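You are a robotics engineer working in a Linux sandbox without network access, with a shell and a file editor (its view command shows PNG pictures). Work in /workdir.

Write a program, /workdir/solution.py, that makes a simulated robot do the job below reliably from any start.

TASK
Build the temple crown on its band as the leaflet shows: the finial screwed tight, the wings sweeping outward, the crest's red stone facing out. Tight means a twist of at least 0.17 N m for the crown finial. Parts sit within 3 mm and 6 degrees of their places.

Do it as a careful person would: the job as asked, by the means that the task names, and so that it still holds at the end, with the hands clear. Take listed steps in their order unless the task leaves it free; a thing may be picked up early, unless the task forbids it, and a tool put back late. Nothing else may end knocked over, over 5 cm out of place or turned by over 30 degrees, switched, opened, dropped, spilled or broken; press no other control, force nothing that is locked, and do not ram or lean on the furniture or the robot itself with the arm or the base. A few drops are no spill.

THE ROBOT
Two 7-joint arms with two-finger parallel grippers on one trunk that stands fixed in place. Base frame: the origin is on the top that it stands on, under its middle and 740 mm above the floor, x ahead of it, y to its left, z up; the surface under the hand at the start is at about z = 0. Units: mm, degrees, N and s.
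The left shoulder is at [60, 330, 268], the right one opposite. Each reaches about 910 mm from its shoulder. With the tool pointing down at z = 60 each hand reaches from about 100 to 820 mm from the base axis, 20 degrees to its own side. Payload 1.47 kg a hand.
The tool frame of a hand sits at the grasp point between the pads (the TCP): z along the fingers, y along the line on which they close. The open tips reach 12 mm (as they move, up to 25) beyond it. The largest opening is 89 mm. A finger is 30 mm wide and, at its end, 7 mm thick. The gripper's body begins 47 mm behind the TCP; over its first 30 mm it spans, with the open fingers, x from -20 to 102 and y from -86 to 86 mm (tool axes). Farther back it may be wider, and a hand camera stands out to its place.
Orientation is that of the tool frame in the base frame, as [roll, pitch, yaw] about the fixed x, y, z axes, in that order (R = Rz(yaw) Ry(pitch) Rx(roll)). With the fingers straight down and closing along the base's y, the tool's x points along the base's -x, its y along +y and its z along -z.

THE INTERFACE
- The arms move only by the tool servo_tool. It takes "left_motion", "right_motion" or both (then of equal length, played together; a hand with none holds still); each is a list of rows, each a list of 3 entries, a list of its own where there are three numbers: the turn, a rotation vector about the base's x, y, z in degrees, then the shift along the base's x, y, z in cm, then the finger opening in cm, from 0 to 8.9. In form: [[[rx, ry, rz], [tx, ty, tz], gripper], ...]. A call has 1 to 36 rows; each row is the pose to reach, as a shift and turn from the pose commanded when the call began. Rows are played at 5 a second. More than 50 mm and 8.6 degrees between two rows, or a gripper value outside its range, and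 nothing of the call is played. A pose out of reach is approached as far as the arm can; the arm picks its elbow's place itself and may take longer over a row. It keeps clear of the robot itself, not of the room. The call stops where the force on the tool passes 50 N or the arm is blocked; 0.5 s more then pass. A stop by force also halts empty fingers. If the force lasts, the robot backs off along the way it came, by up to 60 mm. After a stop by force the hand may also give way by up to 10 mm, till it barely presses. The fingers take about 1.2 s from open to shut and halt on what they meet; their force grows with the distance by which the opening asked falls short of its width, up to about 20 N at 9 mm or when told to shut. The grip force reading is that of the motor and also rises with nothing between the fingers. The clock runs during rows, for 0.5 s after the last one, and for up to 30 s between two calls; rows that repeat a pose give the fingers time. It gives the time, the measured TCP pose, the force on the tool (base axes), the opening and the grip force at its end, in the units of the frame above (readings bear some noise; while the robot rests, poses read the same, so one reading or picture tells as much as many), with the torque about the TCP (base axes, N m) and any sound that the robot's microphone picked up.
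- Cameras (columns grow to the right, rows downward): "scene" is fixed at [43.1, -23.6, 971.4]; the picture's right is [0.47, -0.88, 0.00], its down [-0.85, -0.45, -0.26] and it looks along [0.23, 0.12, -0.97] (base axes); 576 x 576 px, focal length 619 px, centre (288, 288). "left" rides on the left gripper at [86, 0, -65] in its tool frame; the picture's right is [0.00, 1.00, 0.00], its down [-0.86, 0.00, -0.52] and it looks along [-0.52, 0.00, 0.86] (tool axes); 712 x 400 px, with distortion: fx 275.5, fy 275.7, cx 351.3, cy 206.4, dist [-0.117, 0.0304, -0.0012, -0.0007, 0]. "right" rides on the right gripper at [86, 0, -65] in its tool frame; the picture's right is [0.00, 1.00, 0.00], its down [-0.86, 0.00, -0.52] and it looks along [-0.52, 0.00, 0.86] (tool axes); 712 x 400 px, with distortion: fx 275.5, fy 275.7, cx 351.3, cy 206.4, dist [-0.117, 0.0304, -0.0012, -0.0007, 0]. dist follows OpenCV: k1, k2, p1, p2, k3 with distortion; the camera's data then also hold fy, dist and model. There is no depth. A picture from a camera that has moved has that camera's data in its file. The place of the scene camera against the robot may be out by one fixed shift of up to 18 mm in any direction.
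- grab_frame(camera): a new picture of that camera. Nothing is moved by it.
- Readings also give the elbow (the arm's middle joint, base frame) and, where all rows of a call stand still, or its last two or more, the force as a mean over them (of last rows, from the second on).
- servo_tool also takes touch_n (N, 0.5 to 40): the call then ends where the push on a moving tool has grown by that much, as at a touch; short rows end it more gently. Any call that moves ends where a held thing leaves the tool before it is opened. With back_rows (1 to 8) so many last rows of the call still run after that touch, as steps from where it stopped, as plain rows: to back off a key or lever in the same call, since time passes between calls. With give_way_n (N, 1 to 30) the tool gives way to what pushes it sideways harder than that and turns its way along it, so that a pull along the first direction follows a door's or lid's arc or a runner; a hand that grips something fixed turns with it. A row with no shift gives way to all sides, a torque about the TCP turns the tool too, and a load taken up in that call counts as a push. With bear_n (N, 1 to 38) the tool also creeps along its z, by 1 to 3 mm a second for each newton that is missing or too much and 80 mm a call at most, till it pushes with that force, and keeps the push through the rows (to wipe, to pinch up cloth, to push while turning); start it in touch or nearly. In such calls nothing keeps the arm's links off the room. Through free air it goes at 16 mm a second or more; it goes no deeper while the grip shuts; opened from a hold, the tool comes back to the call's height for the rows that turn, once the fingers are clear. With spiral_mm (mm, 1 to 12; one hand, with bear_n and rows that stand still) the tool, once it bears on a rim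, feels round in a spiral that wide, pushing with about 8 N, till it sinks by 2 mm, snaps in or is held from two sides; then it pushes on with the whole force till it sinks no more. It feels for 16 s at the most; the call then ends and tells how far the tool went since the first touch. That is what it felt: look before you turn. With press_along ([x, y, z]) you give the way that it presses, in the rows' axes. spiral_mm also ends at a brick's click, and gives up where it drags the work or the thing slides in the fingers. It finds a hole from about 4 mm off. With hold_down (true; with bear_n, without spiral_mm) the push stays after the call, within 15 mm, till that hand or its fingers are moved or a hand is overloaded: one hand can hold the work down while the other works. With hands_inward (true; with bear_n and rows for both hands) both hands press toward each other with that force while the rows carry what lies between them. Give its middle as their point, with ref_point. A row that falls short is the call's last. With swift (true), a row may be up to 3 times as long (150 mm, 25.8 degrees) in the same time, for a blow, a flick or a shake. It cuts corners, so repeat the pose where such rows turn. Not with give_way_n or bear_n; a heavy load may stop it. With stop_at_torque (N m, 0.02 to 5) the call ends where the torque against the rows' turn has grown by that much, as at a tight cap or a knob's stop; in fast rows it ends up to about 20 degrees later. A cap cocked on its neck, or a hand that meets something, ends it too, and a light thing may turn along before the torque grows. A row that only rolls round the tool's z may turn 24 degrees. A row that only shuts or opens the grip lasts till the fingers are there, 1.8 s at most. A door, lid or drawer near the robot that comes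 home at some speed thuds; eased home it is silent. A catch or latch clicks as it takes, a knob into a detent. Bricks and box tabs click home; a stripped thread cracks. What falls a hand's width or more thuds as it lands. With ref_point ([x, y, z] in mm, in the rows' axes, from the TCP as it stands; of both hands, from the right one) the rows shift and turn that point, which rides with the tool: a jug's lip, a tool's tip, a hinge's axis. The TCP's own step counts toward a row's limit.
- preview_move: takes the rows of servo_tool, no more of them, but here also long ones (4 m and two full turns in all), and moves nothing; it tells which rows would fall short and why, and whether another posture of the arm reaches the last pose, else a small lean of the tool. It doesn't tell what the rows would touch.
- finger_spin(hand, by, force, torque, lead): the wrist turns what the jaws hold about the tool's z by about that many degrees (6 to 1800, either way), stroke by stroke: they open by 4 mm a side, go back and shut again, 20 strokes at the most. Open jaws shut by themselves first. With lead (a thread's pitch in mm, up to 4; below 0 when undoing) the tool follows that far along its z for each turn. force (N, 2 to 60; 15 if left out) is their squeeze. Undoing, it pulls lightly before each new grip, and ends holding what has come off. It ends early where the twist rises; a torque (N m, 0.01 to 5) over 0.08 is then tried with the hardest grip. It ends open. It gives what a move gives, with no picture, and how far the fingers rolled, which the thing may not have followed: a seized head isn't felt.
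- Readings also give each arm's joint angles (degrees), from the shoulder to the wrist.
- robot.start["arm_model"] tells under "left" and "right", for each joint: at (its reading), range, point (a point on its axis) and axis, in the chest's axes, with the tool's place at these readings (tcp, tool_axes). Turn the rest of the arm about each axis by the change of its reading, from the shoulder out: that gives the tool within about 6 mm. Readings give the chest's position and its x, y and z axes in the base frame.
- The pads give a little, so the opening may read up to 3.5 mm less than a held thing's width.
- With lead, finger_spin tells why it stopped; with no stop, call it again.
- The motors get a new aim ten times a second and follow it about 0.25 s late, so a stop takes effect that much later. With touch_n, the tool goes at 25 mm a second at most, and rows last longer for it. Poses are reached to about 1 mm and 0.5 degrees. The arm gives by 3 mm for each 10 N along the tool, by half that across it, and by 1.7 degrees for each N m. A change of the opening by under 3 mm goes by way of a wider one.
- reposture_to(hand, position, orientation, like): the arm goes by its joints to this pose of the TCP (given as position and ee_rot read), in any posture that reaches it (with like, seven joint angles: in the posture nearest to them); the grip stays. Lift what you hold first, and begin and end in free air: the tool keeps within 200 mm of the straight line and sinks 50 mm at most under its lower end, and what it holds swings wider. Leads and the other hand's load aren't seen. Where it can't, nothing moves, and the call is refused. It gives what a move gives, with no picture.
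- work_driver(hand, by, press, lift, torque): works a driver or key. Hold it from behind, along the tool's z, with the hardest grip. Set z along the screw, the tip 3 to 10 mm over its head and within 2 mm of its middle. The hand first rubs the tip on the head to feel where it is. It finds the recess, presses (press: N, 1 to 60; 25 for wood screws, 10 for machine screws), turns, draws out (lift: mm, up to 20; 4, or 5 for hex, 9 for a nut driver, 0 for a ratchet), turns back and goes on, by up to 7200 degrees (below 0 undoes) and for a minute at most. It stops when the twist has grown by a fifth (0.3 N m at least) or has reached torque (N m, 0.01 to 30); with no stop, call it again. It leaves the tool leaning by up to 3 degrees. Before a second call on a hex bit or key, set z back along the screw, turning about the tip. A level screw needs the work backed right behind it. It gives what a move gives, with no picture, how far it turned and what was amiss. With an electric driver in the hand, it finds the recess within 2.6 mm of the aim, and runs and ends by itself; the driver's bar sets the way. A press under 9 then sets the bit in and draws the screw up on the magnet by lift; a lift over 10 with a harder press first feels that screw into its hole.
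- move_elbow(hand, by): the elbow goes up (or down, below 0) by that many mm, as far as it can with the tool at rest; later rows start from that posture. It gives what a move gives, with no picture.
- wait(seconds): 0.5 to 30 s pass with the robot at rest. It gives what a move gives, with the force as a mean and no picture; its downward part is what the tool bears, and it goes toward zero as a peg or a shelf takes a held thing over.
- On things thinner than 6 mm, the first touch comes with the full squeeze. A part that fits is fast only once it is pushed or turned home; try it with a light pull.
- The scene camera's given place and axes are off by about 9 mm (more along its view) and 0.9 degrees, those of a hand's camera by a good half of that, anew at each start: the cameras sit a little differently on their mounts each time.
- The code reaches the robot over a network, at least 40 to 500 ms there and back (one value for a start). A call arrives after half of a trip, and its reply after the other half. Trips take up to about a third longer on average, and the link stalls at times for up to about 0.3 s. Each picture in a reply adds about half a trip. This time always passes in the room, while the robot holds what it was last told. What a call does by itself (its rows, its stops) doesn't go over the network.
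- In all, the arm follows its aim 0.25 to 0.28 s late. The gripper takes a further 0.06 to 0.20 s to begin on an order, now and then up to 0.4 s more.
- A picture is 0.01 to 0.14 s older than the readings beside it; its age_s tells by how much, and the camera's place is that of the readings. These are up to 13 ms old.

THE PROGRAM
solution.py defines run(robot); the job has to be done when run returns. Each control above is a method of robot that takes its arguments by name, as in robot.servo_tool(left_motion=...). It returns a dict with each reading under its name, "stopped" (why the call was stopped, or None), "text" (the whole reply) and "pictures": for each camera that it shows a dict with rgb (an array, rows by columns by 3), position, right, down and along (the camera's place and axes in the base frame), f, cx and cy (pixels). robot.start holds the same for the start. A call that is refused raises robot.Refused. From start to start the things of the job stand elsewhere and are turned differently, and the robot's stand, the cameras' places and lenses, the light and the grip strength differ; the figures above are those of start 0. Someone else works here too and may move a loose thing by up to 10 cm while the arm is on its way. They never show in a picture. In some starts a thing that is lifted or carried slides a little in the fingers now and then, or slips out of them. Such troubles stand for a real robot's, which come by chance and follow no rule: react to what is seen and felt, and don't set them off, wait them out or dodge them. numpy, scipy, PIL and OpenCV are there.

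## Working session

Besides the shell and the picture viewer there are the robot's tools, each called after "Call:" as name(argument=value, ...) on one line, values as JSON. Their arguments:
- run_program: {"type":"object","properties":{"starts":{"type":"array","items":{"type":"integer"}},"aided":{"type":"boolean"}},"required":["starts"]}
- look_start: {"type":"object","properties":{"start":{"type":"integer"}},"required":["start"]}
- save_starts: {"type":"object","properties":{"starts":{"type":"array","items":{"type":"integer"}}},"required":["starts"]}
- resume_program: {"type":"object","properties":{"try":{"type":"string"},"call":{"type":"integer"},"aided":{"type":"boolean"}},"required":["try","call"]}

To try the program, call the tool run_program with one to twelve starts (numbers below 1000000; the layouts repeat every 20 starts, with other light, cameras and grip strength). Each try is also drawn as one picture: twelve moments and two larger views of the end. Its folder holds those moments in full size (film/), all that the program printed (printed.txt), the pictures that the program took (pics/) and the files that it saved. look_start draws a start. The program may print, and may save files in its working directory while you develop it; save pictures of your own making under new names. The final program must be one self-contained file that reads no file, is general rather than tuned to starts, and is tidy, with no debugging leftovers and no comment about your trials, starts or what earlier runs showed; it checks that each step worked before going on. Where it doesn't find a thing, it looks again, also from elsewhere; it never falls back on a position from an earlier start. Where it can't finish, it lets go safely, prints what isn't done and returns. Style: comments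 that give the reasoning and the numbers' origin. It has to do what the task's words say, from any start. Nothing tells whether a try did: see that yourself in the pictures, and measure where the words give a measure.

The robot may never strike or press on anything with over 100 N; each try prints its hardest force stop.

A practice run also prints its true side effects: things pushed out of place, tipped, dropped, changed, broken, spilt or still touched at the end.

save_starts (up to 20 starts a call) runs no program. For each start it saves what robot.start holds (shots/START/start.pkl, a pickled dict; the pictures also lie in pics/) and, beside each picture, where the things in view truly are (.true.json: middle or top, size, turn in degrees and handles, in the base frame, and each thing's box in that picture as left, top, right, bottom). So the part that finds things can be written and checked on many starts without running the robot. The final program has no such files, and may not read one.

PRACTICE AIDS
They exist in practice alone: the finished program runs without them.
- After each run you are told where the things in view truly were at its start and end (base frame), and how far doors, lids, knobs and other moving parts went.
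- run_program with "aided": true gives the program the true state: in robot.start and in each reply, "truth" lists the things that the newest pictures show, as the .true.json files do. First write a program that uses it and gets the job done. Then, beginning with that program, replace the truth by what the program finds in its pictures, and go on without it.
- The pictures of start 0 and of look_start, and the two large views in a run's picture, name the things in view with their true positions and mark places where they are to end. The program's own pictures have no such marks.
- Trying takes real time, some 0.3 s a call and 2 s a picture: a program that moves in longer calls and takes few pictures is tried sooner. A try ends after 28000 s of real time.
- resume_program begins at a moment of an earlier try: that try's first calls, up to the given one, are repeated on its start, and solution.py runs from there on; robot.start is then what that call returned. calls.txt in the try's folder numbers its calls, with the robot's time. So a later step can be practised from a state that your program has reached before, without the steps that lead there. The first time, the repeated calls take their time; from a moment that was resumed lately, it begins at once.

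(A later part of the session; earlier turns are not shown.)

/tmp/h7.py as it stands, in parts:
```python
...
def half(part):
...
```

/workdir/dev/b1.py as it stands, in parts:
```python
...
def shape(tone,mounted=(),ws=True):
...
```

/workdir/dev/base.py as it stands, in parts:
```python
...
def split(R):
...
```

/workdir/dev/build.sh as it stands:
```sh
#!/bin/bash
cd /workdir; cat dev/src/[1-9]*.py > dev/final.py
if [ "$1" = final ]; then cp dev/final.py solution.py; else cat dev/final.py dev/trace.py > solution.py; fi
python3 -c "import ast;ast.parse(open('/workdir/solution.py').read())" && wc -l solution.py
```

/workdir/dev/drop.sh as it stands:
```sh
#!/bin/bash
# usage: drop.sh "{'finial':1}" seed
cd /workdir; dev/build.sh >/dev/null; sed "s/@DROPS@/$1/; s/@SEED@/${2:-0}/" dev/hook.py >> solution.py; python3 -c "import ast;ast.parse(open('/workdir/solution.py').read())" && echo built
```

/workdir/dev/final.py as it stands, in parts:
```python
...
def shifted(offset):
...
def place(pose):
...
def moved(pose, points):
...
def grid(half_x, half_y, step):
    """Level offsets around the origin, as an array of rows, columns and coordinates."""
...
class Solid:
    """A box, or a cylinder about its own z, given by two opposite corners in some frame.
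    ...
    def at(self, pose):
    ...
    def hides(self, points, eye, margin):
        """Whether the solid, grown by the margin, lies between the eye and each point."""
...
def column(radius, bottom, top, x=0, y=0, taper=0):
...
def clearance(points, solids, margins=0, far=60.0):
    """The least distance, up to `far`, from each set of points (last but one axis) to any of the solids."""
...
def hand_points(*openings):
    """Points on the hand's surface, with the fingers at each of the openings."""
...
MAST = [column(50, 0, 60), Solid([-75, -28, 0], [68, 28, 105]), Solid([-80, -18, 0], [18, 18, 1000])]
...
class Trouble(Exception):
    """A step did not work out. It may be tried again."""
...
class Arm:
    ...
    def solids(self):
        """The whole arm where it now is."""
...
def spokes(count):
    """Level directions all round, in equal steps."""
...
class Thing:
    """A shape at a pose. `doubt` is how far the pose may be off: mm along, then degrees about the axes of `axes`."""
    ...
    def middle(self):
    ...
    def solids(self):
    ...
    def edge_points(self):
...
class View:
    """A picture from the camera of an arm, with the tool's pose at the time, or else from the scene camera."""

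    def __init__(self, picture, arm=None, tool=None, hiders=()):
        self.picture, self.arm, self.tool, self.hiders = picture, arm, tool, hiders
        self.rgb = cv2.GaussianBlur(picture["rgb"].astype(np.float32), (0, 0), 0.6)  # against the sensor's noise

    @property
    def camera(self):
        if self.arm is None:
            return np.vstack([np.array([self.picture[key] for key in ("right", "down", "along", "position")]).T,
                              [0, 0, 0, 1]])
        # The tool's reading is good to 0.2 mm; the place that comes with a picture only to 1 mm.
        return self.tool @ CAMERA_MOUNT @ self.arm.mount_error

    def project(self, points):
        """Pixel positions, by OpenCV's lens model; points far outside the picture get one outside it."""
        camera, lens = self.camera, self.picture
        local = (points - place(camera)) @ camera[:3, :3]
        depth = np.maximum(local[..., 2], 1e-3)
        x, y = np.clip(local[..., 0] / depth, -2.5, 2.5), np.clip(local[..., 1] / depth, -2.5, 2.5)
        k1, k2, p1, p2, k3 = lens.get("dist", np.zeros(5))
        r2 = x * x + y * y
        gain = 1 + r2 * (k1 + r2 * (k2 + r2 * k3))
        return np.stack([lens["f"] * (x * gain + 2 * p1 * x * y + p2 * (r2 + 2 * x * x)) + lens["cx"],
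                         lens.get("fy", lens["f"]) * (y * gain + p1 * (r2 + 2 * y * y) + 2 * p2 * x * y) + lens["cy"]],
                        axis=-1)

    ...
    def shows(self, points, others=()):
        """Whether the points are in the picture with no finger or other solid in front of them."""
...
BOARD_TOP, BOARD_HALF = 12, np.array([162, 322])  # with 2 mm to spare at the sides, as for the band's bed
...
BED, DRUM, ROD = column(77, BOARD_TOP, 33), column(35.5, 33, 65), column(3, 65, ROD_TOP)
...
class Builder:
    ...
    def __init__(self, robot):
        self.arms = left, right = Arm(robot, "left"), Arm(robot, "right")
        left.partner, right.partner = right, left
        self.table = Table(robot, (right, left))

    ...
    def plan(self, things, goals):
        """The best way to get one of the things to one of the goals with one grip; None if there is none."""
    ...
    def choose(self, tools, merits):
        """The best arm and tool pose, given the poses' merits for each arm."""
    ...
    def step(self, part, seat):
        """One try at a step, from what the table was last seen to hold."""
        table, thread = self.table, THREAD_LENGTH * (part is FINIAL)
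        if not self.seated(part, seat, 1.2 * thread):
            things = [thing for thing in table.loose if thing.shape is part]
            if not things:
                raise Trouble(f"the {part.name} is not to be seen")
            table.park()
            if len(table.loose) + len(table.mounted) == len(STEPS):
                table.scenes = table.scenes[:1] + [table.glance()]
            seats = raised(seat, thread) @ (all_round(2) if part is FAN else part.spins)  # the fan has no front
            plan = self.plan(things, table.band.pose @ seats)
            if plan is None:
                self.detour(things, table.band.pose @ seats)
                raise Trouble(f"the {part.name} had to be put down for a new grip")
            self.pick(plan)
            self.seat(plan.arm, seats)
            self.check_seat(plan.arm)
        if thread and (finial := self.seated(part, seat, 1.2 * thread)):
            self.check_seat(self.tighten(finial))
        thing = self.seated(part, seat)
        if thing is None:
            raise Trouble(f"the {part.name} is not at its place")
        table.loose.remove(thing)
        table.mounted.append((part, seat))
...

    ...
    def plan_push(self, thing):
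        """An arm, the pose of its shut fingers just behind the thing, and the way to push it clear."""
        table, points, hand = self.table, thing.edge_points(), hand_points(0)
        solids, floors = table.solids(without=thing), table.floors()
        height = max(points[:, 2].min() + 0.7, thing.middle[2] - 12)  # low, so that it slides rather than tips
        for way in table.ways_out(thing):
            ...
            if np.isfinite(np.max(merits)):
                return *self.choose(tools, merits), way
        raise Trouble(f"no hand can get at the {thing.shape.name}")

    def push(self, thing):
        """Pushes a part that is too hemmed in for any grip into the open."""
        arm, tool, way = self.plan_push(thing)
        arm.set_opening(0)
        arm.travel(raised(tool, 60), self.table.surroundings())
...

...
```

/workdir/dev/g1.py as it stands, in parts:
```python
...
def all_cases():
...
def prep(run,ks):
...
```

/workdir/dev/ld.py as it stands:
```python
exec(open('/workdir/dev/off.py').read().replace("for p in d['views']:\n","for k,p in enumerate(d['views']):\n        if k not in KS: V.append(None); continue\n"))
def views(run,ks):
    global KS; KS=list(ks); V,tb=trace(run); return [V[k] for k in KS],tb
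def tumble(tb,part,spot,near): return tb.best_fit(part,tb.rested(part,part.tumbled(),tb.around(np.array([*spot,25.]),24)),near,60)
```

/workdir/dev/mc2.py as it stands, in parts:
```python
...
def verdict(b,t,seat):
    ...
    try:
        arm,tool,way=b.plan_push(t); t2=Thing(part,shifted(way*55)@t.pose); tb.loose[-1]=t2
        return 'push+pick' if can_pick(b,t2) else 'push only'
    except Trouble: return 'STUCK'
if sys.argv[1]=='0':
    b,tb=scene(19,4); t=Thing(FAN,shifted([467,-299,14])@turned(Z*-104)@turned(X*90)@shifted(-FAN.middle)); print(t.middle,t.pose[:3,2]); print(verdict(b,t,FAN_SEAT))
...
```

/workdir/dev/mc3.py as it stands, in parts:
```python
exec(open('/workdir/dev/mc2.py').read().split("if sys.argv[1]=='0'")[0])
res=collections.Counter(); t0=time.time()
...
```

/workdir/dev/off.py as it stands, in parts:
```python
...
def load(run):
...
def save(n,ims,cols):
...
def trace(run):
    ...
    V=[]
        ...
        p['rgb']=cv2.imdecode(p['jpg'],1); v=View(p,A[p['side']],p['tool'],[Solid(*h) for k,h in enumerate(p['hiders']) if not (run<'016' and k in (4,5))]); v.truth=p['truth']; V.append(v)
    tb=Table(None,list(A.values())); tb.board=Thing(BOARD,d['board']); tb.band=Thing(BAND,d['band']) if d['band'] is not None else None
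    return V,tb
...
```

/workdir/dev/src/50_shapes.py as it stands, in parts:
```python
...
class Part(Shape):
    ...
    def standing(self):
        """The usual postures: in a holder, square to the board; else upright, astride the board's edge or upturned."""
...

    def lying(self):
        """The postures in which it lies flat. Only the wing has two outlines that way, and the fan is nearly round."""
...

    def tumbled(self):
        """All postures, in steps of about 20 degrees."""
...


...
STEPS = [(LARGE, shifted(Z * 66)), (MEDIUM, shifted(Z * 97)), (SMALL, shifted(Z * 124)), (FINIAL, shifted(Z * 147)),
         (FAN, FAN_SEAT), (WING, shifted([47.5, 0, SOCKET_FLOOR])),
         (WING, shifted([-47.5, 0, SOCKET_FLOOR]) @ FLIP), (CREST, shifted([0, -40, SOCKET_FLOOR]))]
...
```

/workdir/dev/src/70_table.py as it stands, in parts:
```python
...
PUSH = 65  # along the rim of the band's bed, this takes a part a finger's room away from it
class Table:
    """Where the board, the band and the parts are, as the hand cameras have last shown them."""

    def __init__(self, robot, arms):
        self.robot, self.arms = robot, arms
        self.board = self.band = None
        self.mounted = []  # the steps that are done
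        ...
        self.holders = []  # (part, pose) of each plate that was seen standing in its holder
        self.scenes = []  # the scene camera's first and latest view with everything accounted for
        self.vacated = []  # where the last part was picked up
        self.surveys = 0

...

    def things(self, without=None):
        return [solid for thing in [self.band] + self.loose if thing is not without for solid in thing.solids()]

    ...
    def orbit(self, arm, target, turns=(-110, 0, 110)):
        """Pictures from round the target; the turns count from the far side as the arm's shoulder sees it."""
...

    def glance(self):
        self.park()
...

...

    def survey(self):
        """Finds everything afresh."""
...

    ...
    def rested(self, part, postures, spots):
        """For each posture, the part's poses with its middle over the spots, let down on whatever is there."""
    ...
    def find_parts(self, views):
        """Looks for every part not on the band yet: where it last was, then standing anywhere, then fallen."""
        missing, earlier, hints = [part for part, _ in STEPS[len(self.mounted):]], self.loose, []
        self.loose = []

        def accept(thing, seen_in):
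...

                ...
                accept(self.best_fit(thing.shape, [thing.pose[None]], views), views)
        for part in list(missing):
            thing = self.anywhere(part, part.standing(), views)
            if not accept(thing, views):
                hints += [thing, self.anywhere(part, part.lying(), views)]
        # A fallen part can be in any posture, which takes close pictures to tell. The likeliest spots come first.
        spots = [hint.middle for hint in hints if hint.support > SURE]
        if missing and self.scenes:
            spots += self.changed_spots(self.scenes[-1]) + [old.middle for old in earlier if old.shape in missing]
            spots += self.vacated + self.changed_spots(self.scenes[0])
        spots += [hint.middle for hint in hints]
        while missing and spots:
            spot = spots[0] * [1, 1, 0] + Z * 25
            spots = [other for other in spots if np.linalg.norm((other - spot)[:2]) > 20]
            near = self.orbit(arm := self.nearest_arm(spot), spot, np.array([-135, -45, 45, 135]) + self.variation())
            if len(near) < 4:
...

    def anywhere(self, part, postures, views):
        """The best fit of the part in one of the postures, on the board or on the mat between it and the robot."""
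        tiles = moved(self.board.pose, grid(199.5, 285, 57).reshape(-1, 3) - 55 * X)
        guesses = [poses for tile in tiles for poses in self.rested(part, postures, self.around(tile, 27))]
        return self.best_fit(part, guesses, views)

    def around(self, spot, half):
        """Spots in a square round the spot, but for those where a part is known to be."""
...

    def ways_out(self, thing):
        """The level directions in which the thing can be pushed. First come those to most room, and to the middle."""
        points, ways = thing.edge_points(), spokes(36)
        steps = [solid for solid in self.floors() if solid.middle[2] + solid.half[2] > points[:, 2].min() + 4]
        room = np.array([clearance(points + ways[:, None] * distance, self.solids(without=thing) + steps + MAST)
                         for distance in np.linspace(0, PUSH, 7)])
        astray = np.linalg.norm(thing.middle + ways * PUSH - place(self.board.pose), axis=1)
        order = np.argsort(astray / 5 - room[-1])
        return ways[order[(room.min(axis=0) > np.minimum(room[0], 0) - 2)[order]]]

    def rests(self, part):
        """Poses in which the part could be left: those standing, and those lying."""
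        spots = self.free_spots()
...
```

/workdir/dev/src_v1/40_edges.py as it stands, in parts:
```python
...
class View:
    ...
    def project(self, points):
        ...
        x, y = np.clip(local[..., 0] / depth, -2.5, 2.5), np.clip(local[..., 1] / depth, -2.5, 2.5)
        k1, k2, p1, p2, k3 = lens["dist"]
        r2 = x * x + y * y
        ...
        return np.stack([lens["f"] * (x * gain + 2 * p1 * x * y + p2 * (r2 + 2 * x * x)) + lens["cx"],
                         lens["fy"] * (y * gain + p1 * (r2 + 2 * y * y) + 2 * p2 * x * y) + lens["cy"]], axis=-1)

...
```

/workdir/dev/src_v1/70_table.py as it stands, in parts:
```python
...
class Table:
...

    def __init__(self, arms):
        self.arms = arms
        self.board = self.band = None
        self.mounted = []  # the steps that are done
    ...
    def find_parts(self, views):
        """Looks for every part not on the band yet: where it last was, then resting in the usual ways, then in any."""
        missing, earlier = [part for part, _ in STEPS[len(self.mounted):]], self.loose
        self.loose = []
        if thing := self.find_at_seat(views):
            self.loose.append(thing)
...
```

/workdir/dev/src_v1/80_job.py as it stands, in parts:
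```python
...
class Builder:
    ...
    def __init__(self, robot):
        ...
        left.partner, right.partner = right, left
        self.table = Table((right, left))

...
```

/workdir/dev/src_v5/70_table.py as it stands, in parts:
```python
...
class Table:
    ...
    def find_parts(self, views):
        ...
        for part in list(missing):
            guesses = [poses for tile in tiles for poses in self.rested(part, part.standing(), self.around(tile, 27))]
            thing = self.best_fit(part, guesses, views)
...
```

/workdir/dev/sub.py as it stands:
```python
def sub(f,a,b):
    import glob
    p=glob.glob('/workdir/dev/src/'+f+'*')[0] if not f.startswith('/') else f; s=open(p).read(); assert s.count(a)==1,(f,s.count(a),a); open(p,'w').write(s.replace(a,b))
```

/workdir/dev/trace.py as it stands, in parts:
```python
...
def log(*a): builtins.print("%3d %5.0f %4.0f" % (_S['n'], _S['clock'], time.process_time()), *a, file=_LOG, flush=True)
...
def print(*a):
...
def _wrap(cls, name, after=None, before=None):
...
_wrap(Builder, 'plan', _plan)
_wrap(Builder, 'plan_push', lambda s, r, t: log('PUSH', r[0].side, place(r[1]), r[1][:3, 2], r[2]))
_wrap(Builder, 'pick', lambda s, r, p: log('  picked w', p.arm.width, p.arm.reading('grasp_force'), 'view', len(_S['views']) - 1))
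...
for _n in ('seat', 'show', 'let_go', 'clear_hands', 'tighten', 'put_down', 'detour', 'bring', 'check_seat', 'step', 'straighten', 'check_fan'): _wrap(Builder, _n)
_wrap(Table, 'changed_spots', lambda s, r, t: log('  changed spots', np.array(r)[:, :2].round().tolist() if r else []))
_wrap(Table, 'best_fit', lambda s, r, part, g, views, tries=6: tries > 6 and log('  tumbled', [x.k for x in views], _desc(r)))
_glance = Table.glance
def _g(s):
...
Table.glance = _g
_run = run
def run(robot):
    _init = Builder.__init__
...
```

View /workdir/view/a.png

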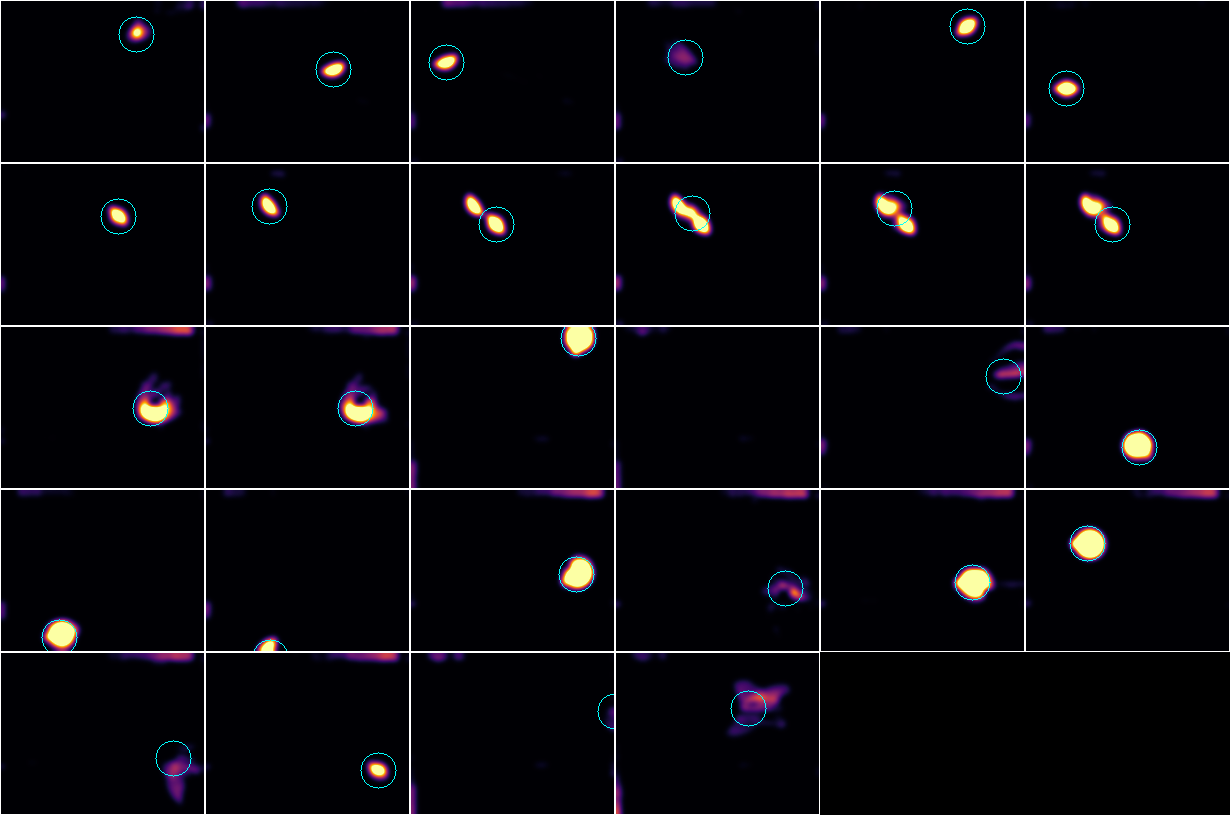

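```bash
cd /workdir; cat > dev/g2.py <<'E'
exec(open('/workdir/dev/g1.py').read().split("if __name__")[0])
def stray_map(self, views):
    cells = moved(self.board.pose, grid(222, 294, 3) + [-75, 0, BOARD_TOP + 3])
    known = self.solids() + MAST + [BED.at(self.band.pose)] + [column(90, 0, 330, *arm.shoulder[:2]) for arm in self.arms]
    known = [Solid(s.low - 3, s.high + 3, s.cylinder, s.frame) for s in known]
    votes = np.zeros((len(HS),*cells.shape[:2], 2))
    for view in views:
        shown = view.shows(cells.reshape(-1, 3), known).reshape(cells.shape[:2])
        colours, marks, eye = view.colours(view.project(cells)), np.zeros(votes.shape[1:]), place(view.camera)
        for row in np.flatnonzero(shown.sum(axis=1) > 50):
            seen = colours[row, shown[row]]
            ground = np.median(seen, axis=0)
            shade = np.minimum(seen @ ground / (ground @ ground), 1.25)
            marks[row, shown[row], 0] = np.linalg.norm(seen - np.outer(shade, ground), axis=1) > TH
            marks[row, shown[row], 1] = 1
        for k,height in enumerate(HS):
            behind = (cells + (cells - eye) * height / (eye[2] - cells[0,0,2] - height) - cells[0, 0]).astype(np.float32) / 3
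            votes[k] += cv2.remap(marks, behind[..., 1], behind[..., 0], cv2.INTER_NEAREST)
    if MODE=='sum': votes=votes.sum(axis=0); return cells, cv2.GaussianBlur(votes[...,0] / (votes[...,1] + 3), (0, 0), 3)
    return cells, np.max([cv2.GaussianBlur(v[...,0] / (v[...,1] + 1), (0, 0), 3) for v in votes],axis=0)
def peaks(cells, share):
    share=share.copy(); spots=[]
    while share.max()>0.05 and len(spots)<5:
        k=np.unravel_index(np.argmax(share),share.shape); near=np.linalg.norm(cells-cells[k],axis=2)<60; spots.append((np.average(cells[near],axis=0,weights=share[near]**2),share[k])); share[near]=0
    return spots
TH=float(sys.argv[1]); ims=[]; MODE=sys.argv[2]; HS=(0,20,40)
for run,ks,name,true,tilt in all_cases():
    if run.startswith('031'): continue
    V,tb=prep(run,ks); t0=time.time(); cells,share=stray_map(tb,V); sp=peaks(cells,share)
    print(run,name,true.round(),tilt,' '.join('%.2f(%.0f)'%(s,np.linalg.norm((c-true)[:2])) for c,s in sp),flush=True)
    im=cv2.applyColorMap((np.clip(share*2,0,1)*255).astype('u1'),cv2.COLORMAP_INFERNO)[:,:,::-1].copy(); u=((true-cells[0,0])/3).round().astype(int); cv2.circle(im,(int(u[1]),int(u[0])),18,(0,255,255),1); ims.append(np.pad(im[::-1,::-1],((1,1),(1,1),(0,0)),constant_values=255))
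save(MODE,ims,6)
E
python3 dev/g2.py 35 sum > /tmp/a.txt & python3 dev/g2.py 35 max > /tmp/b.txt; wait; paste -d'|' /tmp/a.txt <(sed 's/.*\] [0-9]*//' /tmp/b.txt)
```

```text
028_start0 small tier [402. -52.  27.] 114 0.52(1)| 0.69(1)
028_start11 wing [ 296. -129.   14.] 90 0.57(2)| 0.80(1) 0.07(63)
028_start11 wing [318. 149.  14.] 90 0.53(8)| 0.79(6) 0.14(63) 0.09(68)
028_start15 wing [332.  45.  29.] 101 0.23(2)| 0.35(3)
029_start5 crest [ 425. -184.   14.] 90 0.62(7)| 0.85(6) 0.14(59) 0.07(70)
029_start5 crest [239. 132.  14.] 90 0.59(8)| 0.85(4) 0.17(70)
029_start5 crest [343. -99.  14.] 90 0.54(1)| 0.73(3) 0.05(51)
030_start16 wing [375.  65.  14.] 90 0.55(5)| 0.79(2) 0.11(63)
030_start16 crest [320.  -1.  14.] 90 0.62(3) 0.52(84)| 0.85(4) 0.79(88) 0.12(57) 0.09(66) 0.05(288)
030_start16 small tier [354.  25.  27.] 114 0.64(29) 0.54(40) 0.08(49) 0.05(94)| 0.85(31) 0.80(44) 0.15(44) 0.09(96) 0.06(287)
030_start16 small tier [369.  35.  28.] 92 0.65(51) 0.64(21)| 0.79(17) 0.77(63) 0.16(38) 0.07(108)
030_start16 finial [320.  -4.  26.] 101 0.65(12) 0.64(79)| 0.79(76) 0.77(1) 0.16(58) 0.07(57)
032_start33 fan [ 257. -145.   46.] 127 0.84(10) 0.18(46) 0.14(55) 0.10(71)| 0.87(10) 0.31(64) 0.23(56) 0.21(58) 0.06(95)
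032_start33 fan [ 257. -145.   46.] 127 0.84(9) 0.16(53) 0.14(71) 0.09(59)| 0.87(10) 0.32(67) 0.20(56) 0.17(62)
036_start59 fan [ 467. -299.   14.] 90 0.76(20) 0.20(47) 0.08(77) 0.05(80)| 0.87(19) 0.47(63) 0.21(73) 0.06(618)
037_start59 fan [  -9. -631.    2.] 90 | 
038_start47 fan [ 354. -293.   53.] 89 0.25(5) 0.07(90) 0.05(68)| 0.29(6) 0.12(89) 0.09(51) 0.09(69) 0.05(557)
038_start47 fan [140. -85.  10.] 82 0.78(15) 0.12(37) 0.10(81) 0.10(76) 0.07(53)| 0.88(10) 0.27(67) 0.20(80) 0.10(50)
038_start47 fan [58. 80.  2.] 90 0.76(24) 0.28(26) 0.14(51) 0.11(100)| 0.86(20) 0.28(90) 0.17(35) 0.13(74) 0.10(47)
038_start47 fan [ 0. 60.  2.] 90 0.56(40) 0.09(86)| 0.75(43) 0.24(85) 0.06(126)
038_start53 fan [ 249. -191.   22.] 95 0.85(1) 0.18(54) 0.05(59)| 0.89(4) 0.25(51) 0.18(60) 0.09(65)
038_start53 fan [ 207. -204.   52.] 108 0.26(14) 0.17(35)| 0.33(21) 0.29(32) 0.07(61)
038_start53 fan [ 224. -149.   20.] 83 0.87(2) 0.23(68) 0.16(47) 0.13(66) 0.05(75)| 0.89(3) 0.37(64) 0.26(49) 0.22(67) 0.13(75)
038_start53 fan [340. 119.  14.] 90 0.82(14) 0.33(40) 0.11(52) 0.08(79) 0.06(82)| 0.91(9) 0.39(46) 0.23(74) 0.21(80) 0.12(53)
038_start53 crest [ 185. -214.   52.] 33 0.36(12) 0.11(85) 0.08(74)| 0.47(12) 0.15(89) 0.12(72)
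038_start53 crest [ 149. -213.   10.] 103 0.48(9)| 0.74(6) 0.09(67) 0.06(69)
038_start79 fan [ 327. -410.   48.] 34 0.09(32)| 0.13(33)
038_start79 fan [ 334. -194.   52.] 79 0.29(24) 0.18(30) 0.12(100) 0.06(70)| 0.43(17) 0.25(80) 0.12(72) 0.09(129) 0.08(72)
```

```bash
cd /workdir; cp -r dev/src dev/src_v6; cat > /tmp/e.py <<'E'
exec(open('/workdir/dev/sub.py').read())
s=open('/workdir/dev/src/70_table.py').read()
a=s.index("    def glance(self):"); b=s.index("    def survey(self):")
sub('70', s[a:b], '''    def stray_marks(self, view, cells):
        """For each cell: whether the view shows a strange colour toward it, and whether it shows bare ground at all."""
        points, eye, bed = cells.reshape(-1, 3), place(view.camera), BED.at(self.band.pose)
        known = self.solids() + MAST + [column(90, 0, 330, *arm.shoulder[:2]) for arm in self.arms]  # with its foot
        shown = view.shows(points, [Solid(it.low - 3, it.high + 3, it.cylinder, it.frame) for it in known])
        on_bed = bed.hides(points, eye, -3)
        shown &= on_bed == bed.hides(points, eye, 3)
        # Felt, frame and mat all run along y, so each row of cells has one ground colour; the bed has its own.
        grounds = np.where(on_bed, -1, np.arange(len(points)) // cells.shape[1])
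        colours, marks = view.colours(view.project(points)), np.zeros((len(points), 2))
        for some in (shown & (grounds == ground) for ground in np.unique(grounds[shown])):
            if some.sum() > 50:  # enough to outnumber a part
                usual = np.median(colours[some], axis=0) + 1
                light = np.minimum(colours[some] @ usual / (usual @ usual), 1.25)  # any shadow, but little glare
                marks[some, 0] = np.linalg.norm(colours[some] - np.outer(light, usual), axis=1) > 35
                marks[some, 1] = 1
        return marks.reshape(*cells.shape[:2], 2)

    def stray_spots(self, views):
        """Where the pictures agree on something that is not accounted for, on board or mat. The clearest is first."""
        step, level, heights = 3, BOARD_TOP + 3, (0, 20, 40)
        cells = moved(self.board.pose, grid(222, 303, step) + [-75, 0, level])
        votes = np.zeros((len(heights), *cells.shape[:2], 2))
        for view in views:
            marks, eye = self.stray_marks(view, cells), place(view.camera)
            for layer, height in zip(votes, heights):  # what is above one cell hides another one, farther off
                hidden = np.float32(cells + (cells - eye) * height / (eye[2] - level - height) - cells[0, 0]) / step
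                layer += cv2.remap(marks, hidden[..., 1], hidden[..., 0], cv2.INTER_NEAREST)
        shares = np.max([cv2.GaussianBlur(layer[..., 0] / (layer[..., 1] + 1), (0, 0), 3) for layer in votes], axis=0)
        spots = []
        while shares.max() > 0.1 and len(spots) < 4:  # a lying part gives about 0.8, a plate on its edge 0.3
            near = np.linalg.norm(cells - cells.reshape(-1, 3)[np.argmax(shares)], axis=2) < 60
            spots.append(np.average(cells[near], axis=0, weights=shares[near] ** 2))
            shares[near] = 0
        return spots

''')
sub('70', "        self.scenes = []  # the scene camera's first and latest view with everything accounted for\n", "")
s=open('/workdir/dev/src/70_table.py').read()
a=s.index("        for part in list(missing):\n            thing = self.anywhere"); b=s.index("            near = self.orbit(arm := ")
sub('70', s[a:b], '''        for part in list(missing):
            if not accept(thing := self.standing_anywhere(part, views), views):
                hints.append(thing)
        # A fallen part can be in any posture, which takes close pictures to tell. The likeliest spots come first.
        while missing:
            spots = self.stray_spots(views) + self.vacated
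            spots += [thing.middle for thing in earlier + hints if thing.shape in missing]
            spots = [spot for spot in spots if all(np.linalg.norm((spot - old)[:2]) > 20 for old in tried)]
            if not spots:
                break
            tried.append(spot := spots[0] * [1, 1, 0] + Z * 25)
''')
sub('70', """        missing, earlier, hints = [part for part, _ in STEPS[len(self.mounted):]], self.loose, []
        self.loose = []
""", """        missing, earlier = [part for part, _ in STEPS[len(self.mounted):]], self.loose
        self.loose, hints, tried = [], [], []
""")
sub('70', '''    def anywhere(self, part, postures, views):
        """The best fit of the part in one of the postures, on the board or on the mat between it and the robot."""''', '''    def standing_anywhere(self, part, views):
        """The best fit of the standing part, on the board or on the mat between it and the robot."""''')
sub('70', "self.rested(part, postures, self.around(tile, 27))", "self.rested(part, part.standing(), self.around(tile, 27))")
sub('70', '''    def __init__(self, robot, arms):
        self.robot, self.arms = robot, arms
''', '''    def __init__(self, arms):
        self.arms = arms
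''')
sub('80', "Table(robot, (right, left))", "Table((right, left))")
sub('80', """            if len(table.loose) + len(table.mounted) == len(STEPS):
                table.scenes = table.scenes[:1] + [table.glance()]
""", "")
s=open('/workdir/dev/src/50_shapes.py').read()
a=s.index("    def lying(self):"); b=s.index("    def tumbled(self):")
sub('50', s[a:b], "")
sub('40', '''    """A picture from the camera of an arm, with the tool's pose at the time, or else from the scene camera."""

    def __init__(self, picture, arm=None, tool=None, hiders=()):''', '''    """A picture from the camera of an arm, with the tool's pose at the time and the solids that were in the way."""

    def __init__(self, picture, arm, tool, hiders):''')
sub('40', '''        if self.arm is None:
            return np.vstack([np.array([self.picture[key] for key in ("right", "down", "along", "position")]).T,
                              [0, 0, 0, 1]])
''', '')
sub('40', 'lens.get("dist", np.zeros(5))', 'lens["dist"]')
sub('40', '''                         lens.get("fy", lens["f"]) * (y * gain + p1 * (r2 + 2 * y * y) + 2 * p2 * x * y) + lens["cy"]],
                        axis=-1)''', '''                         lens["fy"] * (y * gain + p1 * (r2 + 2 * y * y) + 2 * p2 * x * y) + lens["cy"]], axis=-1)''')
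E
python3 /tmp/e.py; sed -i 's/Table(None,list(A.values()))/Table(list(A.values()))/' dev/off.py
python3 - <<'E'
s=open('/workdir/dev/trace.py').read()
s=s.replace("_wrap(Table, 'changed_spots', lambda s, r, t: log('  changed spots',","_wrap(Table, 'stray_spots', lambda s, r, t: log('  stray spots',")
a=s.index("_glance = Table.glance"); b=s.index("_run = run\n")
open('/workdir/dev/trace.py','w').write(s[:a]+s[b:])
E
cat > dev/g3.py <<'E'
exec(open('/workdir/dev/g1.py').read().split("if __name__")[0])
for run,ks,name,true,tilt in all_cases()[int(sys.argv[1])::2]:
    if run.startswith('031'): continue
    V,tb=prep(run,ks); t0=time.time(); sp=tb.stray_spots(V)
    print(run,name,true.round(),tilt,' '.join('%.0f'%np.linalg.norm((c-true)[:2]) + ('B' if np.linalg.norm((c-place(tb.band.pose))[:2])<80 else '') for c in sp),'%.0fs'%(time.time()-t0),flush=True)
E
python3 dev/g3.py 0 > /tmp/a.txt & python3 dev/g3.py 1 > /tmp/b.txt; wait; cat /tmp/a.txt /tmp/b.txt
python3 - <<'E'
import pickle
for k in range(20):
    s=pickle.load(open(f'/workdir/shots/{k}/start.pkl','rb'))
    print(k,[( 'dist' in s['pictures'][h], 'fy' in s['pictures'][h]) for h in('left','right')],end='; ')
E
```

```text
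028_start0 small tier [402. -52.  27.] 114 1 181B 215B 110B 4s
028_start11 wing [318. 149.  14.] 90 6 344B 279B 375B 4s
029_start5 crest [ 425. -184.   14.] 90 6 205B 266B 260B 4s
029_start5 crest [343. -99.  14.] 90 3 134B 144B 80B 3s
030_start16 crest [320.  -1.  14.] 90 4 88 123B 295 4s
030_start16 small tier [369.  35.  28.] 92 17 63 152B 302 3s
032_start33 fan [ 257. -145.   46.] 127 10 143B 209B 64 3s
036_start59 fan [ 467. -299.   14.] 90 19 63 242B 73 4s
038_start47 fan [ 354. -293.   53.] 89 253B 11 315B 204B 4s
038_start47 fan [58. 80.  2.] 90 20 229B 181B 90 4s
038_start53 fan [ 249. -191.   22.] 95 4 240B 152B 54 4s
038_start53 fan [ 224. -149.   20.] 83 3 72B 126B 49 4s
038_start53 crest [ 185. -214.   52.] 33 12 151B 251B 136B 4s
038_start79 fan [ 327. -410.   48.] 34 290B 357B 663 29 4s
028_start11 wing [ 296. -129.   14.] 90 1 131B 174B 192B 4s
028_start15 wing [332.  45.  29.] 101 3 269B 223B 157B 4s
029_start5 crest [239. 132.  14.] 90 3 262B 161B 70 3s
030_start16 wing [375.  65.  14.] 90 2 180B 287 223B 3s
030_start16 small tier [354.  25.  27.] 114 30 44 293 148B 3s
030_start16 finial [320.  -4.  26.] 101 76 1 108B 299 3s
032_start33 fan [ 257. -145.   46.] 127 10 67 127B 205B 4s
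037_start59 fan [  -9. -631.    2.] 90 594B 647B 698B 831 4s
038_start47 fan [140. -85.  10.] 82 12 92B 110B 64 4s
038_start47 fan [ 0. 60.  2.] 90 43 256B 232B 85 4s
038_start53 fan [ 207. -204.   52.] 108 16 241B 35 155B 4s
038_start53 fan [340. 119.  14.] 90 9 46 214B 254B 4s
038_start53 crest [ 149. -213.   10.] 103 6 152B 252B 146B 4s
038_start79 fan [ 334. -194.   52.] 79 12 485 91B 80 4s
0 [(True, True), (True, True)]; 1 [(True, True), (True, True)]; 2 [(True, True), (True, True)]; 3 [(True, True), (True, True)]; 4 [(True, True), (True, True)]; 5 [(True, True), (True, True)]; 6 [(True, True), (True, True)]; 7 [(True, True), (True, True)]; 8 [(True, True), (True, True)]; 9 [(True, True), (True, True)]; 10 [(True, True), (True, True)]; 11 [(True, True), (True, True)]; 12 [(True, True), (True, True)]; 13 [(True, True), (True, True)]; 14 [(True, True), (True, True)]; 15 [(True, True), (True, True)]; 16 [(True, True), (True, True)]; 17 [(True, True), (True, True)]; 18 [(True, True), (True, True)]; 19 [(True, True), (True, True)]; 
```

```bash
cd /workdir; cat > dev/g4.py <<'E'
exec(open('/workdir/dev/g1.py').read().split("if __name__")[0])
ims=[]
for run,ks,name,true,tilt in [all_cases()[i] for i in (0,20)]:
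    V,tb=prep(run,ks); cells=moved(tb.board.pose, grid(222, 303, 3) + [-75, 0, 15])
    for v in V[:9:2]:
        m=tb.stray_marks(v,cells); c=v.colours(v.project(cells)).astype('u1'); u=((place(tb.band.pose)-cells[0,0])/3).round().astype(int)
        d=c.copy(); d[m[...,1]==0]//=4; d[m[...,0]>0]=(0,255,255)
        cut=lambda im: cv2.resize(cv2.getRectSubPix(im,(80,80),(float(u[1]),float(u[0]))),(240,240),interpolation=cv2.INTER_NEAREST)
        ims.append(np.vstack([cut(c),cut(d)]))
save('a',ims,5)
E
python3 dev/g4.py
```

```text
(no output)
```

View /workdir/view/a.png

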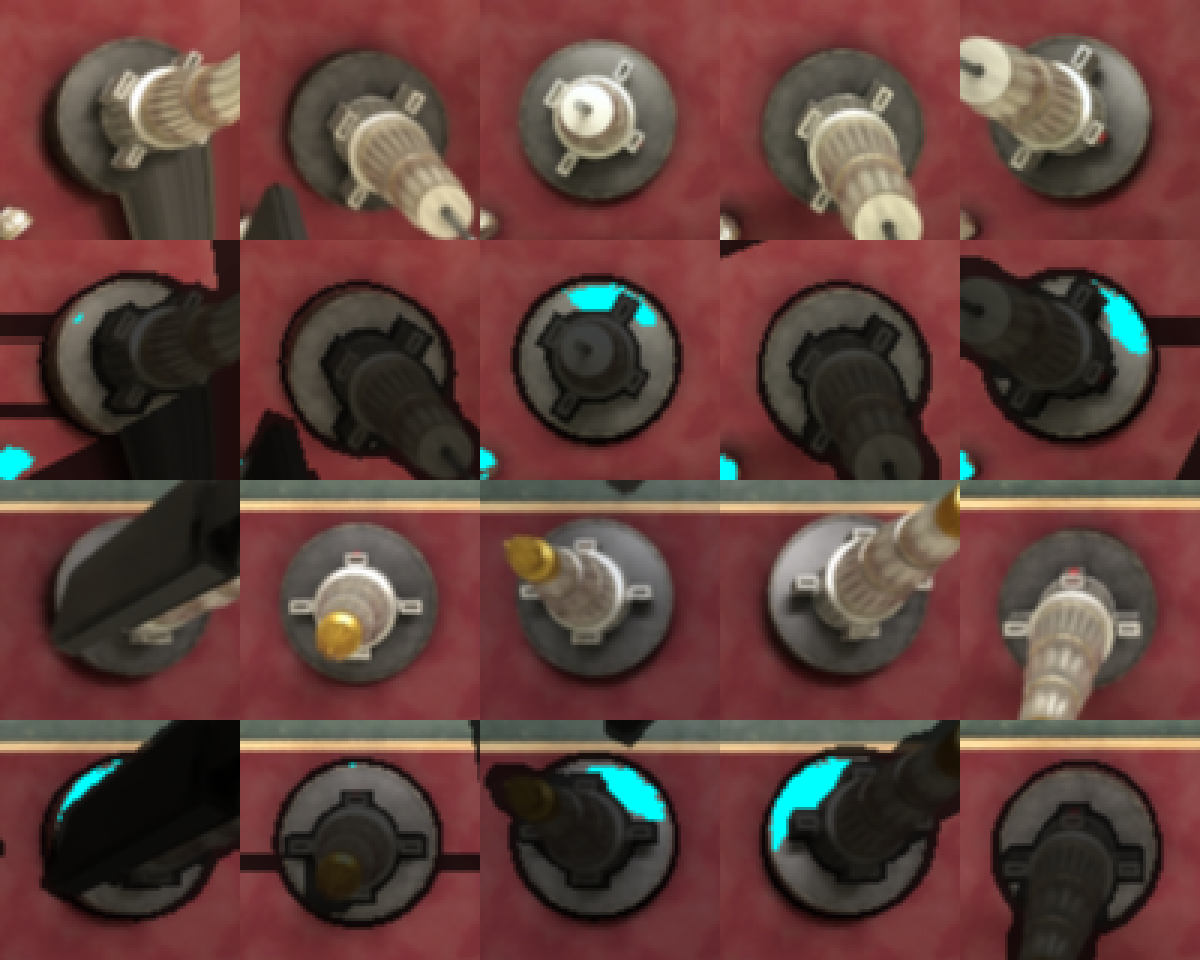

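```bash
cd /workdir; cat > /tmp/e.py <<'E'
exec(open('/workdir/dev/sub.py').read())
sub('70', '''        for some in (shown & (grounds == ground) for ground in np.unique(grounds[shown])):
            if some.sum() > 50:  # enough to outnumber a part
                usual = np.median(colours[some], axis=0) + 1
                light = np.minimum(colours[some] @ usual / (usual @ usual), 1.25)  # any shadow, but little glare
                marks[some, 0] = np.linalg.norm(colours[some] - np.outer(light, usual), axis=1) > 35
''', '''        for ground in np.unique(grounds[shown]):
            some = shown & (grounds == ground)
            if some.sum() > 50:  # enough to outnumber a part
                # The ground may be in any shadow, but only the bed is glossy. Its own blotches differ by under 35.
                usual = np.median(colours[some], axis=0) + 1
                light = np.minimum(colours[some] @ usual / (usual @ usual), 1.7 if ground < 0 else 1.25)
                marks[some, 0] = np.linalg.norm(colours[some] - np.outer(light, usual), axis=1) > 35
''')
E
python3 /tmp/e.py; python3 dev/g3.py 0 > /tmp/a.txt & python3 dev/g3.py 1 > /tmp/b.txt; wait; cat /tmp/a.txt /tmp/b.txt | sed 's/.*\] //' | tr '\n' ';'; V='xxxx' W=200 dev/lg 038_start47 | grep -v 'PRINT\|find_parts\|at seat None\|route 2\|no view\|hover\|touch_n\|refit True\|tab 0\|found' | tail -32
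```

```text
114 1 140B 4s;90 6 63 363B 267B 4s;90 6 192B 59 506 4s;90 3 118B 392 4s;90 4 88 295 61B 5s;92 17 63 302 66B 3s;127 10 64 56 58 4s;90 19 63 73 231B 4s;89 11 254B 571 92 4s;90 20 90 234B 35 4s;95 4 51 144B 60 4s;83 3 68B 50 69 4s;33 12 254B 89 144B 4s;34 282B 663 29 622 4s;90 1 397 163B 4s;101 3 269B 268 5s;90 3 266B 70 142 4s;90 2 287 105B 66 4s;114 30 44 293 61B 4s;101 76 2 299 60B 3s;127 10 67 56 63 4s;90 587B 831 807 4s;82 9 67 87B 325 5s;90 43 85 256B 233 4s;108 16 35 239B 192B 4s;90 9 46 74 80 4s;103 6 252B 199B 141B 4s;79 17 485 80 441 4s;708  1296  170 TROUBLE in travel the left arm was stopped on its way: stopped (left hand): the held thing left the tool; the commanded pose is now the measured one
721  1316  171 TROUBLE in show the fan is not to be seen in the hand
781  1422  192   changed spots [[53.0, 77.0], [140.0, -80.0], [333.0, -440.0], [222.0, -307.0]]
782  1422  194   changed spots [[54.0, 77.0], [293.0, -45.0], [377.0, -257.0], [450.0, -59.0]]
806  1464  206   tumbled [109, 110, 111, 112] fan [57.3 80.8  2.2] tilt 91 yaw 8 sup 0.79 | err [-0.7  0.8  0.2] true tilt 90 yaw -171.0
810  1483  208 PLAN none fan
810  1483  219 PLAN none fan
810  1483  272 PLAN none fan
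810  1483  278 PUSH right [107.7  39.6  25.2] [-0.4 -0.3 -0.9] [-0.6  0.8  0. ]
823  1538  278 TROUBLE in step the fan had to be put down for a new grip
885  1648  297   changed spots [[319.0, -429.0], [36.0, 76.0], [218.0, -301.0], [193.0, -442.0]]
886  1648  297   changed spots [[22.0, 68.0], [293.0, -45.0], [377.0, -257.0], [450.0, -59.0]]
905  1675  307   tumbled [124, 125, 126, 127] fan [ 295.5 -400.6   40.5] tilt 36 yaw 7 sup 0.22 | err [ 295.5 -460.6   38.5] true tilt 90 yaw -178.0
919  1706  309     route 0 left [-24.1 111.1 268.4] [ 89.9  30.6 268.4] [114. -51.   2. 151.  -4.  80. -95.] [ 82. -32.  -0. 139.   3.  77.  41.]
919  1706  309 TROUBLE in travel the left arm cannot reach its goal
932  1730  320   tumbled [128, 129, 130, 131] fan [ 0.3 60.1  3.3] tilt 91 yaw 2 sup 0.60 | err [0.3 0.1 1.3] true tilt 90 yaw -178.0
936  1747  322 PLAN none fan
936  1747  327 PLAN none fan
936  1747  369 PLAN none fan
936  1747  386 TROUBLE in plan_push no hand can get at the fan
996  1882  408   changed spots [[323.0, -431.0], [219.0, -302.0], [211.0, -346.0]]
997  1882  408   changed spots [[22.0, 68.0], [293.0, -45.0], [377.0, -257.0], [450.0, -59.0]]
1016  1908  417   tumbled [143, 144, 145, 146] fan [ 300.9 -395.4   35.8] tilt 95 yaw 123 sup 0.34 | err [ 300.9 -455.4   33.8] true tilt 90 yaw -178.0
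1039  1950  419     route 3 left [230.9 769.4 289.8] [-37.7 119.6 268.4] [-62.  -1.  -6. 108.  -0.  73. -38.] [ 118.  -54.    1.  152.   -4.   79. -118.]
1046  1961  420     route 0 left [-36.1 118.6 268.4] [ 67.6  38.9 268.4] [ 116.  -54.    2.  152.   -3.   79. -119.] [ 86. -36.  -1. 142.   4.  76.  67.]
1046  1961  420 TROUBLE in travel the left arm cannot reach its goal
1059  1987  429   tumbled [151, 152, 153] fan [ 0.2 60.2  3.1] tilt 91 yaw 1 sup 0.58 | err [0.2 0.2 1.1] true tilt 90 yaw -178.0
1063  2002  430 PLAN none fan
1063  2002  437 PLAN none fan
1063  2002  482 PLAN none fan
1063  2002  501 TROUBLE in plan_push no hand can get at the fan
1063  2002  505 END
```

```bash
cd /workdir; cat > /tmp/e.py <<'E'
exec(open('/workdir/dev/sub.py').read())
s=open('/workdir/dev/src/70_table.py').read()
a=s.index("    def ways_out(self, thing):"); b=s.index("    def rests(self, part):")
sub('70', s[a:b], '''    def ways_out(self, thing):
        """The level directions in which the thing can be pushed, the roomiest first. None leads away from the felt."""
        points, ways, distances = thing.edge_points(), spokes(36), np.linspace(0, PUSH, 7)
        steps = [solid for solid in self.floors() if solid.middle[2] + solid.half[2] > points[:, 2].min() + 4]
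        obstacles = self.solids() + steps + MAST + self.columns()
        room = np.array([clearance(points + ways[:, None] * distance, obstacles) for distance in distances])
        ends = (thing.middle - place(self.board.pose) + ways * distances[[0, -1], None, None])[..., :2]
        astray = np.linalg.norm(np.maximum(np.abs(ends) - (BOARD_HALF - 60), 0), axis=2)
        usable = (room.min(axis=0) > np.minimum(room[0], 0) - 2) & (astray[1] < astray[0] + 15)
        return ways[usable][np.argsort((astray[1] - room[-1])[usable])]

''')
sub('70', '''    def things(self, without=None):''', '''    def columns(self):
        """What the arms stand on, taken to be as wide as their feet."""
        return [column(90, 0, arm.shoulder[2], *arm.shoulder[:2]) for arm in self.arms]

    def things(self, without=None):''')
sub('70', "        known = self.solids() + MAST + [column(90, 0, 330, *arm.shoulder[:2]) for arm in self.arms]  # with its foot\n", "        known = self.solids() + MAST + self.columns()\n")
sub('80', '''        """An arm, the pose of its shut fingers just behind the thing, and the way to push it clear."""
        table, points, hand = self.table, thing.edge_points(), hand_points(0)
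        solids, floors = table.solids(without=thing), table.floors()
''', '''        """An arm, the pose of its shut fingers just behind the thing, and the way to push it, if possible to a grip."""
        table, part, points, hand = self.table, thing.shape, thing.edge_points(), hand_points(0)
        solids, floors, pushes = table.solids(), table.floors(), []
''')
sub('80', '''                return *self.choose(tools, merits), way
        raise Trouble(f"no hand can get at the {thing.shape.name}")
''', '''                pushes.append((*self.choose(tools, merits), way))
                after = Thing(part, shifted(way * (PUSH - 3)) @ thing.pose)
                if self.plan([after], after.pose @ part.spins):
                    return pushes[-1]
        if not pushes:
            raise Trouble(f"no hand can get at the {part.name}")
        return pushes[0]
''')
sub('80', '''        arm, tool, way = self.plan_push(thing)
''', '''        self.table.loose.remove(thing)
        arm, tool, way = self.plan_push(thing)
''')
E
python3 /tmp/e.py
python3 - <<'E'
s=open('/workdir/dev/mc2.py').read()
s=s.replace("        arm,tool,way=b.plan_push(t); t2=Thing(part,shifted(way*55)@t.pose); tb.loose[-1]=t2\n","        tb.loose.pop(); arm,tool,way=b.plan_push(t); t2=Thing(part,shifted(way*62)@t.pose); tb.loose.append(t2)\n")
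s=s.replace("if sys.argv[1]=='0':","if sys.argv[1]=='99':")
open('/workdir/dev/mc2.py','w').write(s)
E
python3 dev/mc2.py 0 > /tmp/a.txt & python3 dev/mc2.py 1 > /tmp/b.txt; wait; cat /tmp/a.txt /tmp/b.txt
```

```text
9 mat crest [-246.  234.] [ 74. 234.   2.] push only
3 near fan [-142.  255.] [178. 305.  14.] push only
5 right large tier [-101. -295.] [ 219. -345.   28.] STUCK
4 right finial [ -90. -302.] [ 230. -352.   33.] STUCK
2 mat large tier [-238.  290.] [ 82. 240.  16.] STUCK
18 right crest [  46. -314.] [ 366. -264.   14.] push only
1 left small tier [128. 297.] [448. 247.  27.] STUCK
18 right wing [  35. -313.] [ 355. -263.   14.] push only
18 left fan [ -1. 287.] [319. 337.  14.] push only
17 left small tier [ 54. 311.] [374. 161.  24.] push only
18 mat wing [-240.  163.] [ 80. 213.   2.] STUCK
16 left wing [108. 299.] [428. 249.  14.] push only
11 mat small tier [-282. -197.] [  38. -247.   11.] STUCK
12 far small tier [176.  95.] [496.  45.  15.] STUCK
19 mat crest [-285.  298.] [ 35. 198.   2.] push only
{np.str_('right'): Counter({'pick': 3, 'STUCK': 2, 'push only': 2, 'push+pick': 1}), np.str_('mat'): Counter({'pick': 15, 'STUCK': 3, 'push only': 2, 'push+pick': 1}), np.str_('far'): Counter({'pick': 9, 'STUCK': 1}), np.str_('near'): Counter({'pick': 4, 'push only': 1, 'push+pick': 1}), np.str_('left'): Counter({'pick': 8, 'push only': 3, 'STUCK': 1, 'push+pick': 1})}
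14 right small tier [  40. -308.] [ 360. -358.   27.] push only
1 left wing [149. 290.] [469. 240.  14.] STUCK
1 right finial [ -40. -305.] [ 280. -355.   23.] STUCK
6 near wing [-198. -188.] [ 122. -238.    2.] STUCK
5 left crest [132. 281.] [452. 231.  14.] STUCK
9 right crest [-116. -304.] [ 204. -304.   14.] STUCK
14 left wing [-91. 290.] [229. 240.  14.] push only
8 left wing [122. 310.] [442. 310.  14.] STUCK
8 mat finial [-212.  249.] [108. 249.  11.] STUCK
3 mat wing [-238.  188.] [ 82. 238.   2.] STUCK
0 right small tier [ -41. -312.] [ 279. -262.   27.] STUCK
1 right large tier [-111. -295.] [ 209. -345.   28.] STUCK
17 mat wing [-273.  -79.] [  47. -229.    2.] push only
3 left small tier [ 71. 307.] [391. 357.  27.] push only
4 mat small tier [-221. -160.] [  99. -210.   15.] push only
18 mat small tier [-242. -288.] [  78. -238.   15.] STUCK
5 right wing [   7. -309.] [ 327. -359.   14.] push only
9 left fan [-86. 292.] [234. 292.  14.] push only
{np.str_('far'): Counter({'pick': 9}), np.str_('right'): Counter({'pick': 10, 'STUCK': 4, 'push only': 2, 'push+pick': 1}), np.str_('left'): Counter({'pick': 6, 'STUCK': 3, 'push only': 3, 'push+pick': 2}), np.str_('mat'): Counter({'pick': 8, 'push+pick': 3, 'STUCK': 3, 'push only': 2}), np.str_('near'): Counter({'pick': 3, 'STUCK': 1})}
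```

```bash
cd /workdir; sed -i "s/_wrap(Builder, 'plan_push', lambda s, r, t:/_wrap(Builder, 'plan_push', lambda s, r, t:/" dev/trace.py; dev/drop.sh "{'fan':2,'crest':1}" 0
```

```text
built
```

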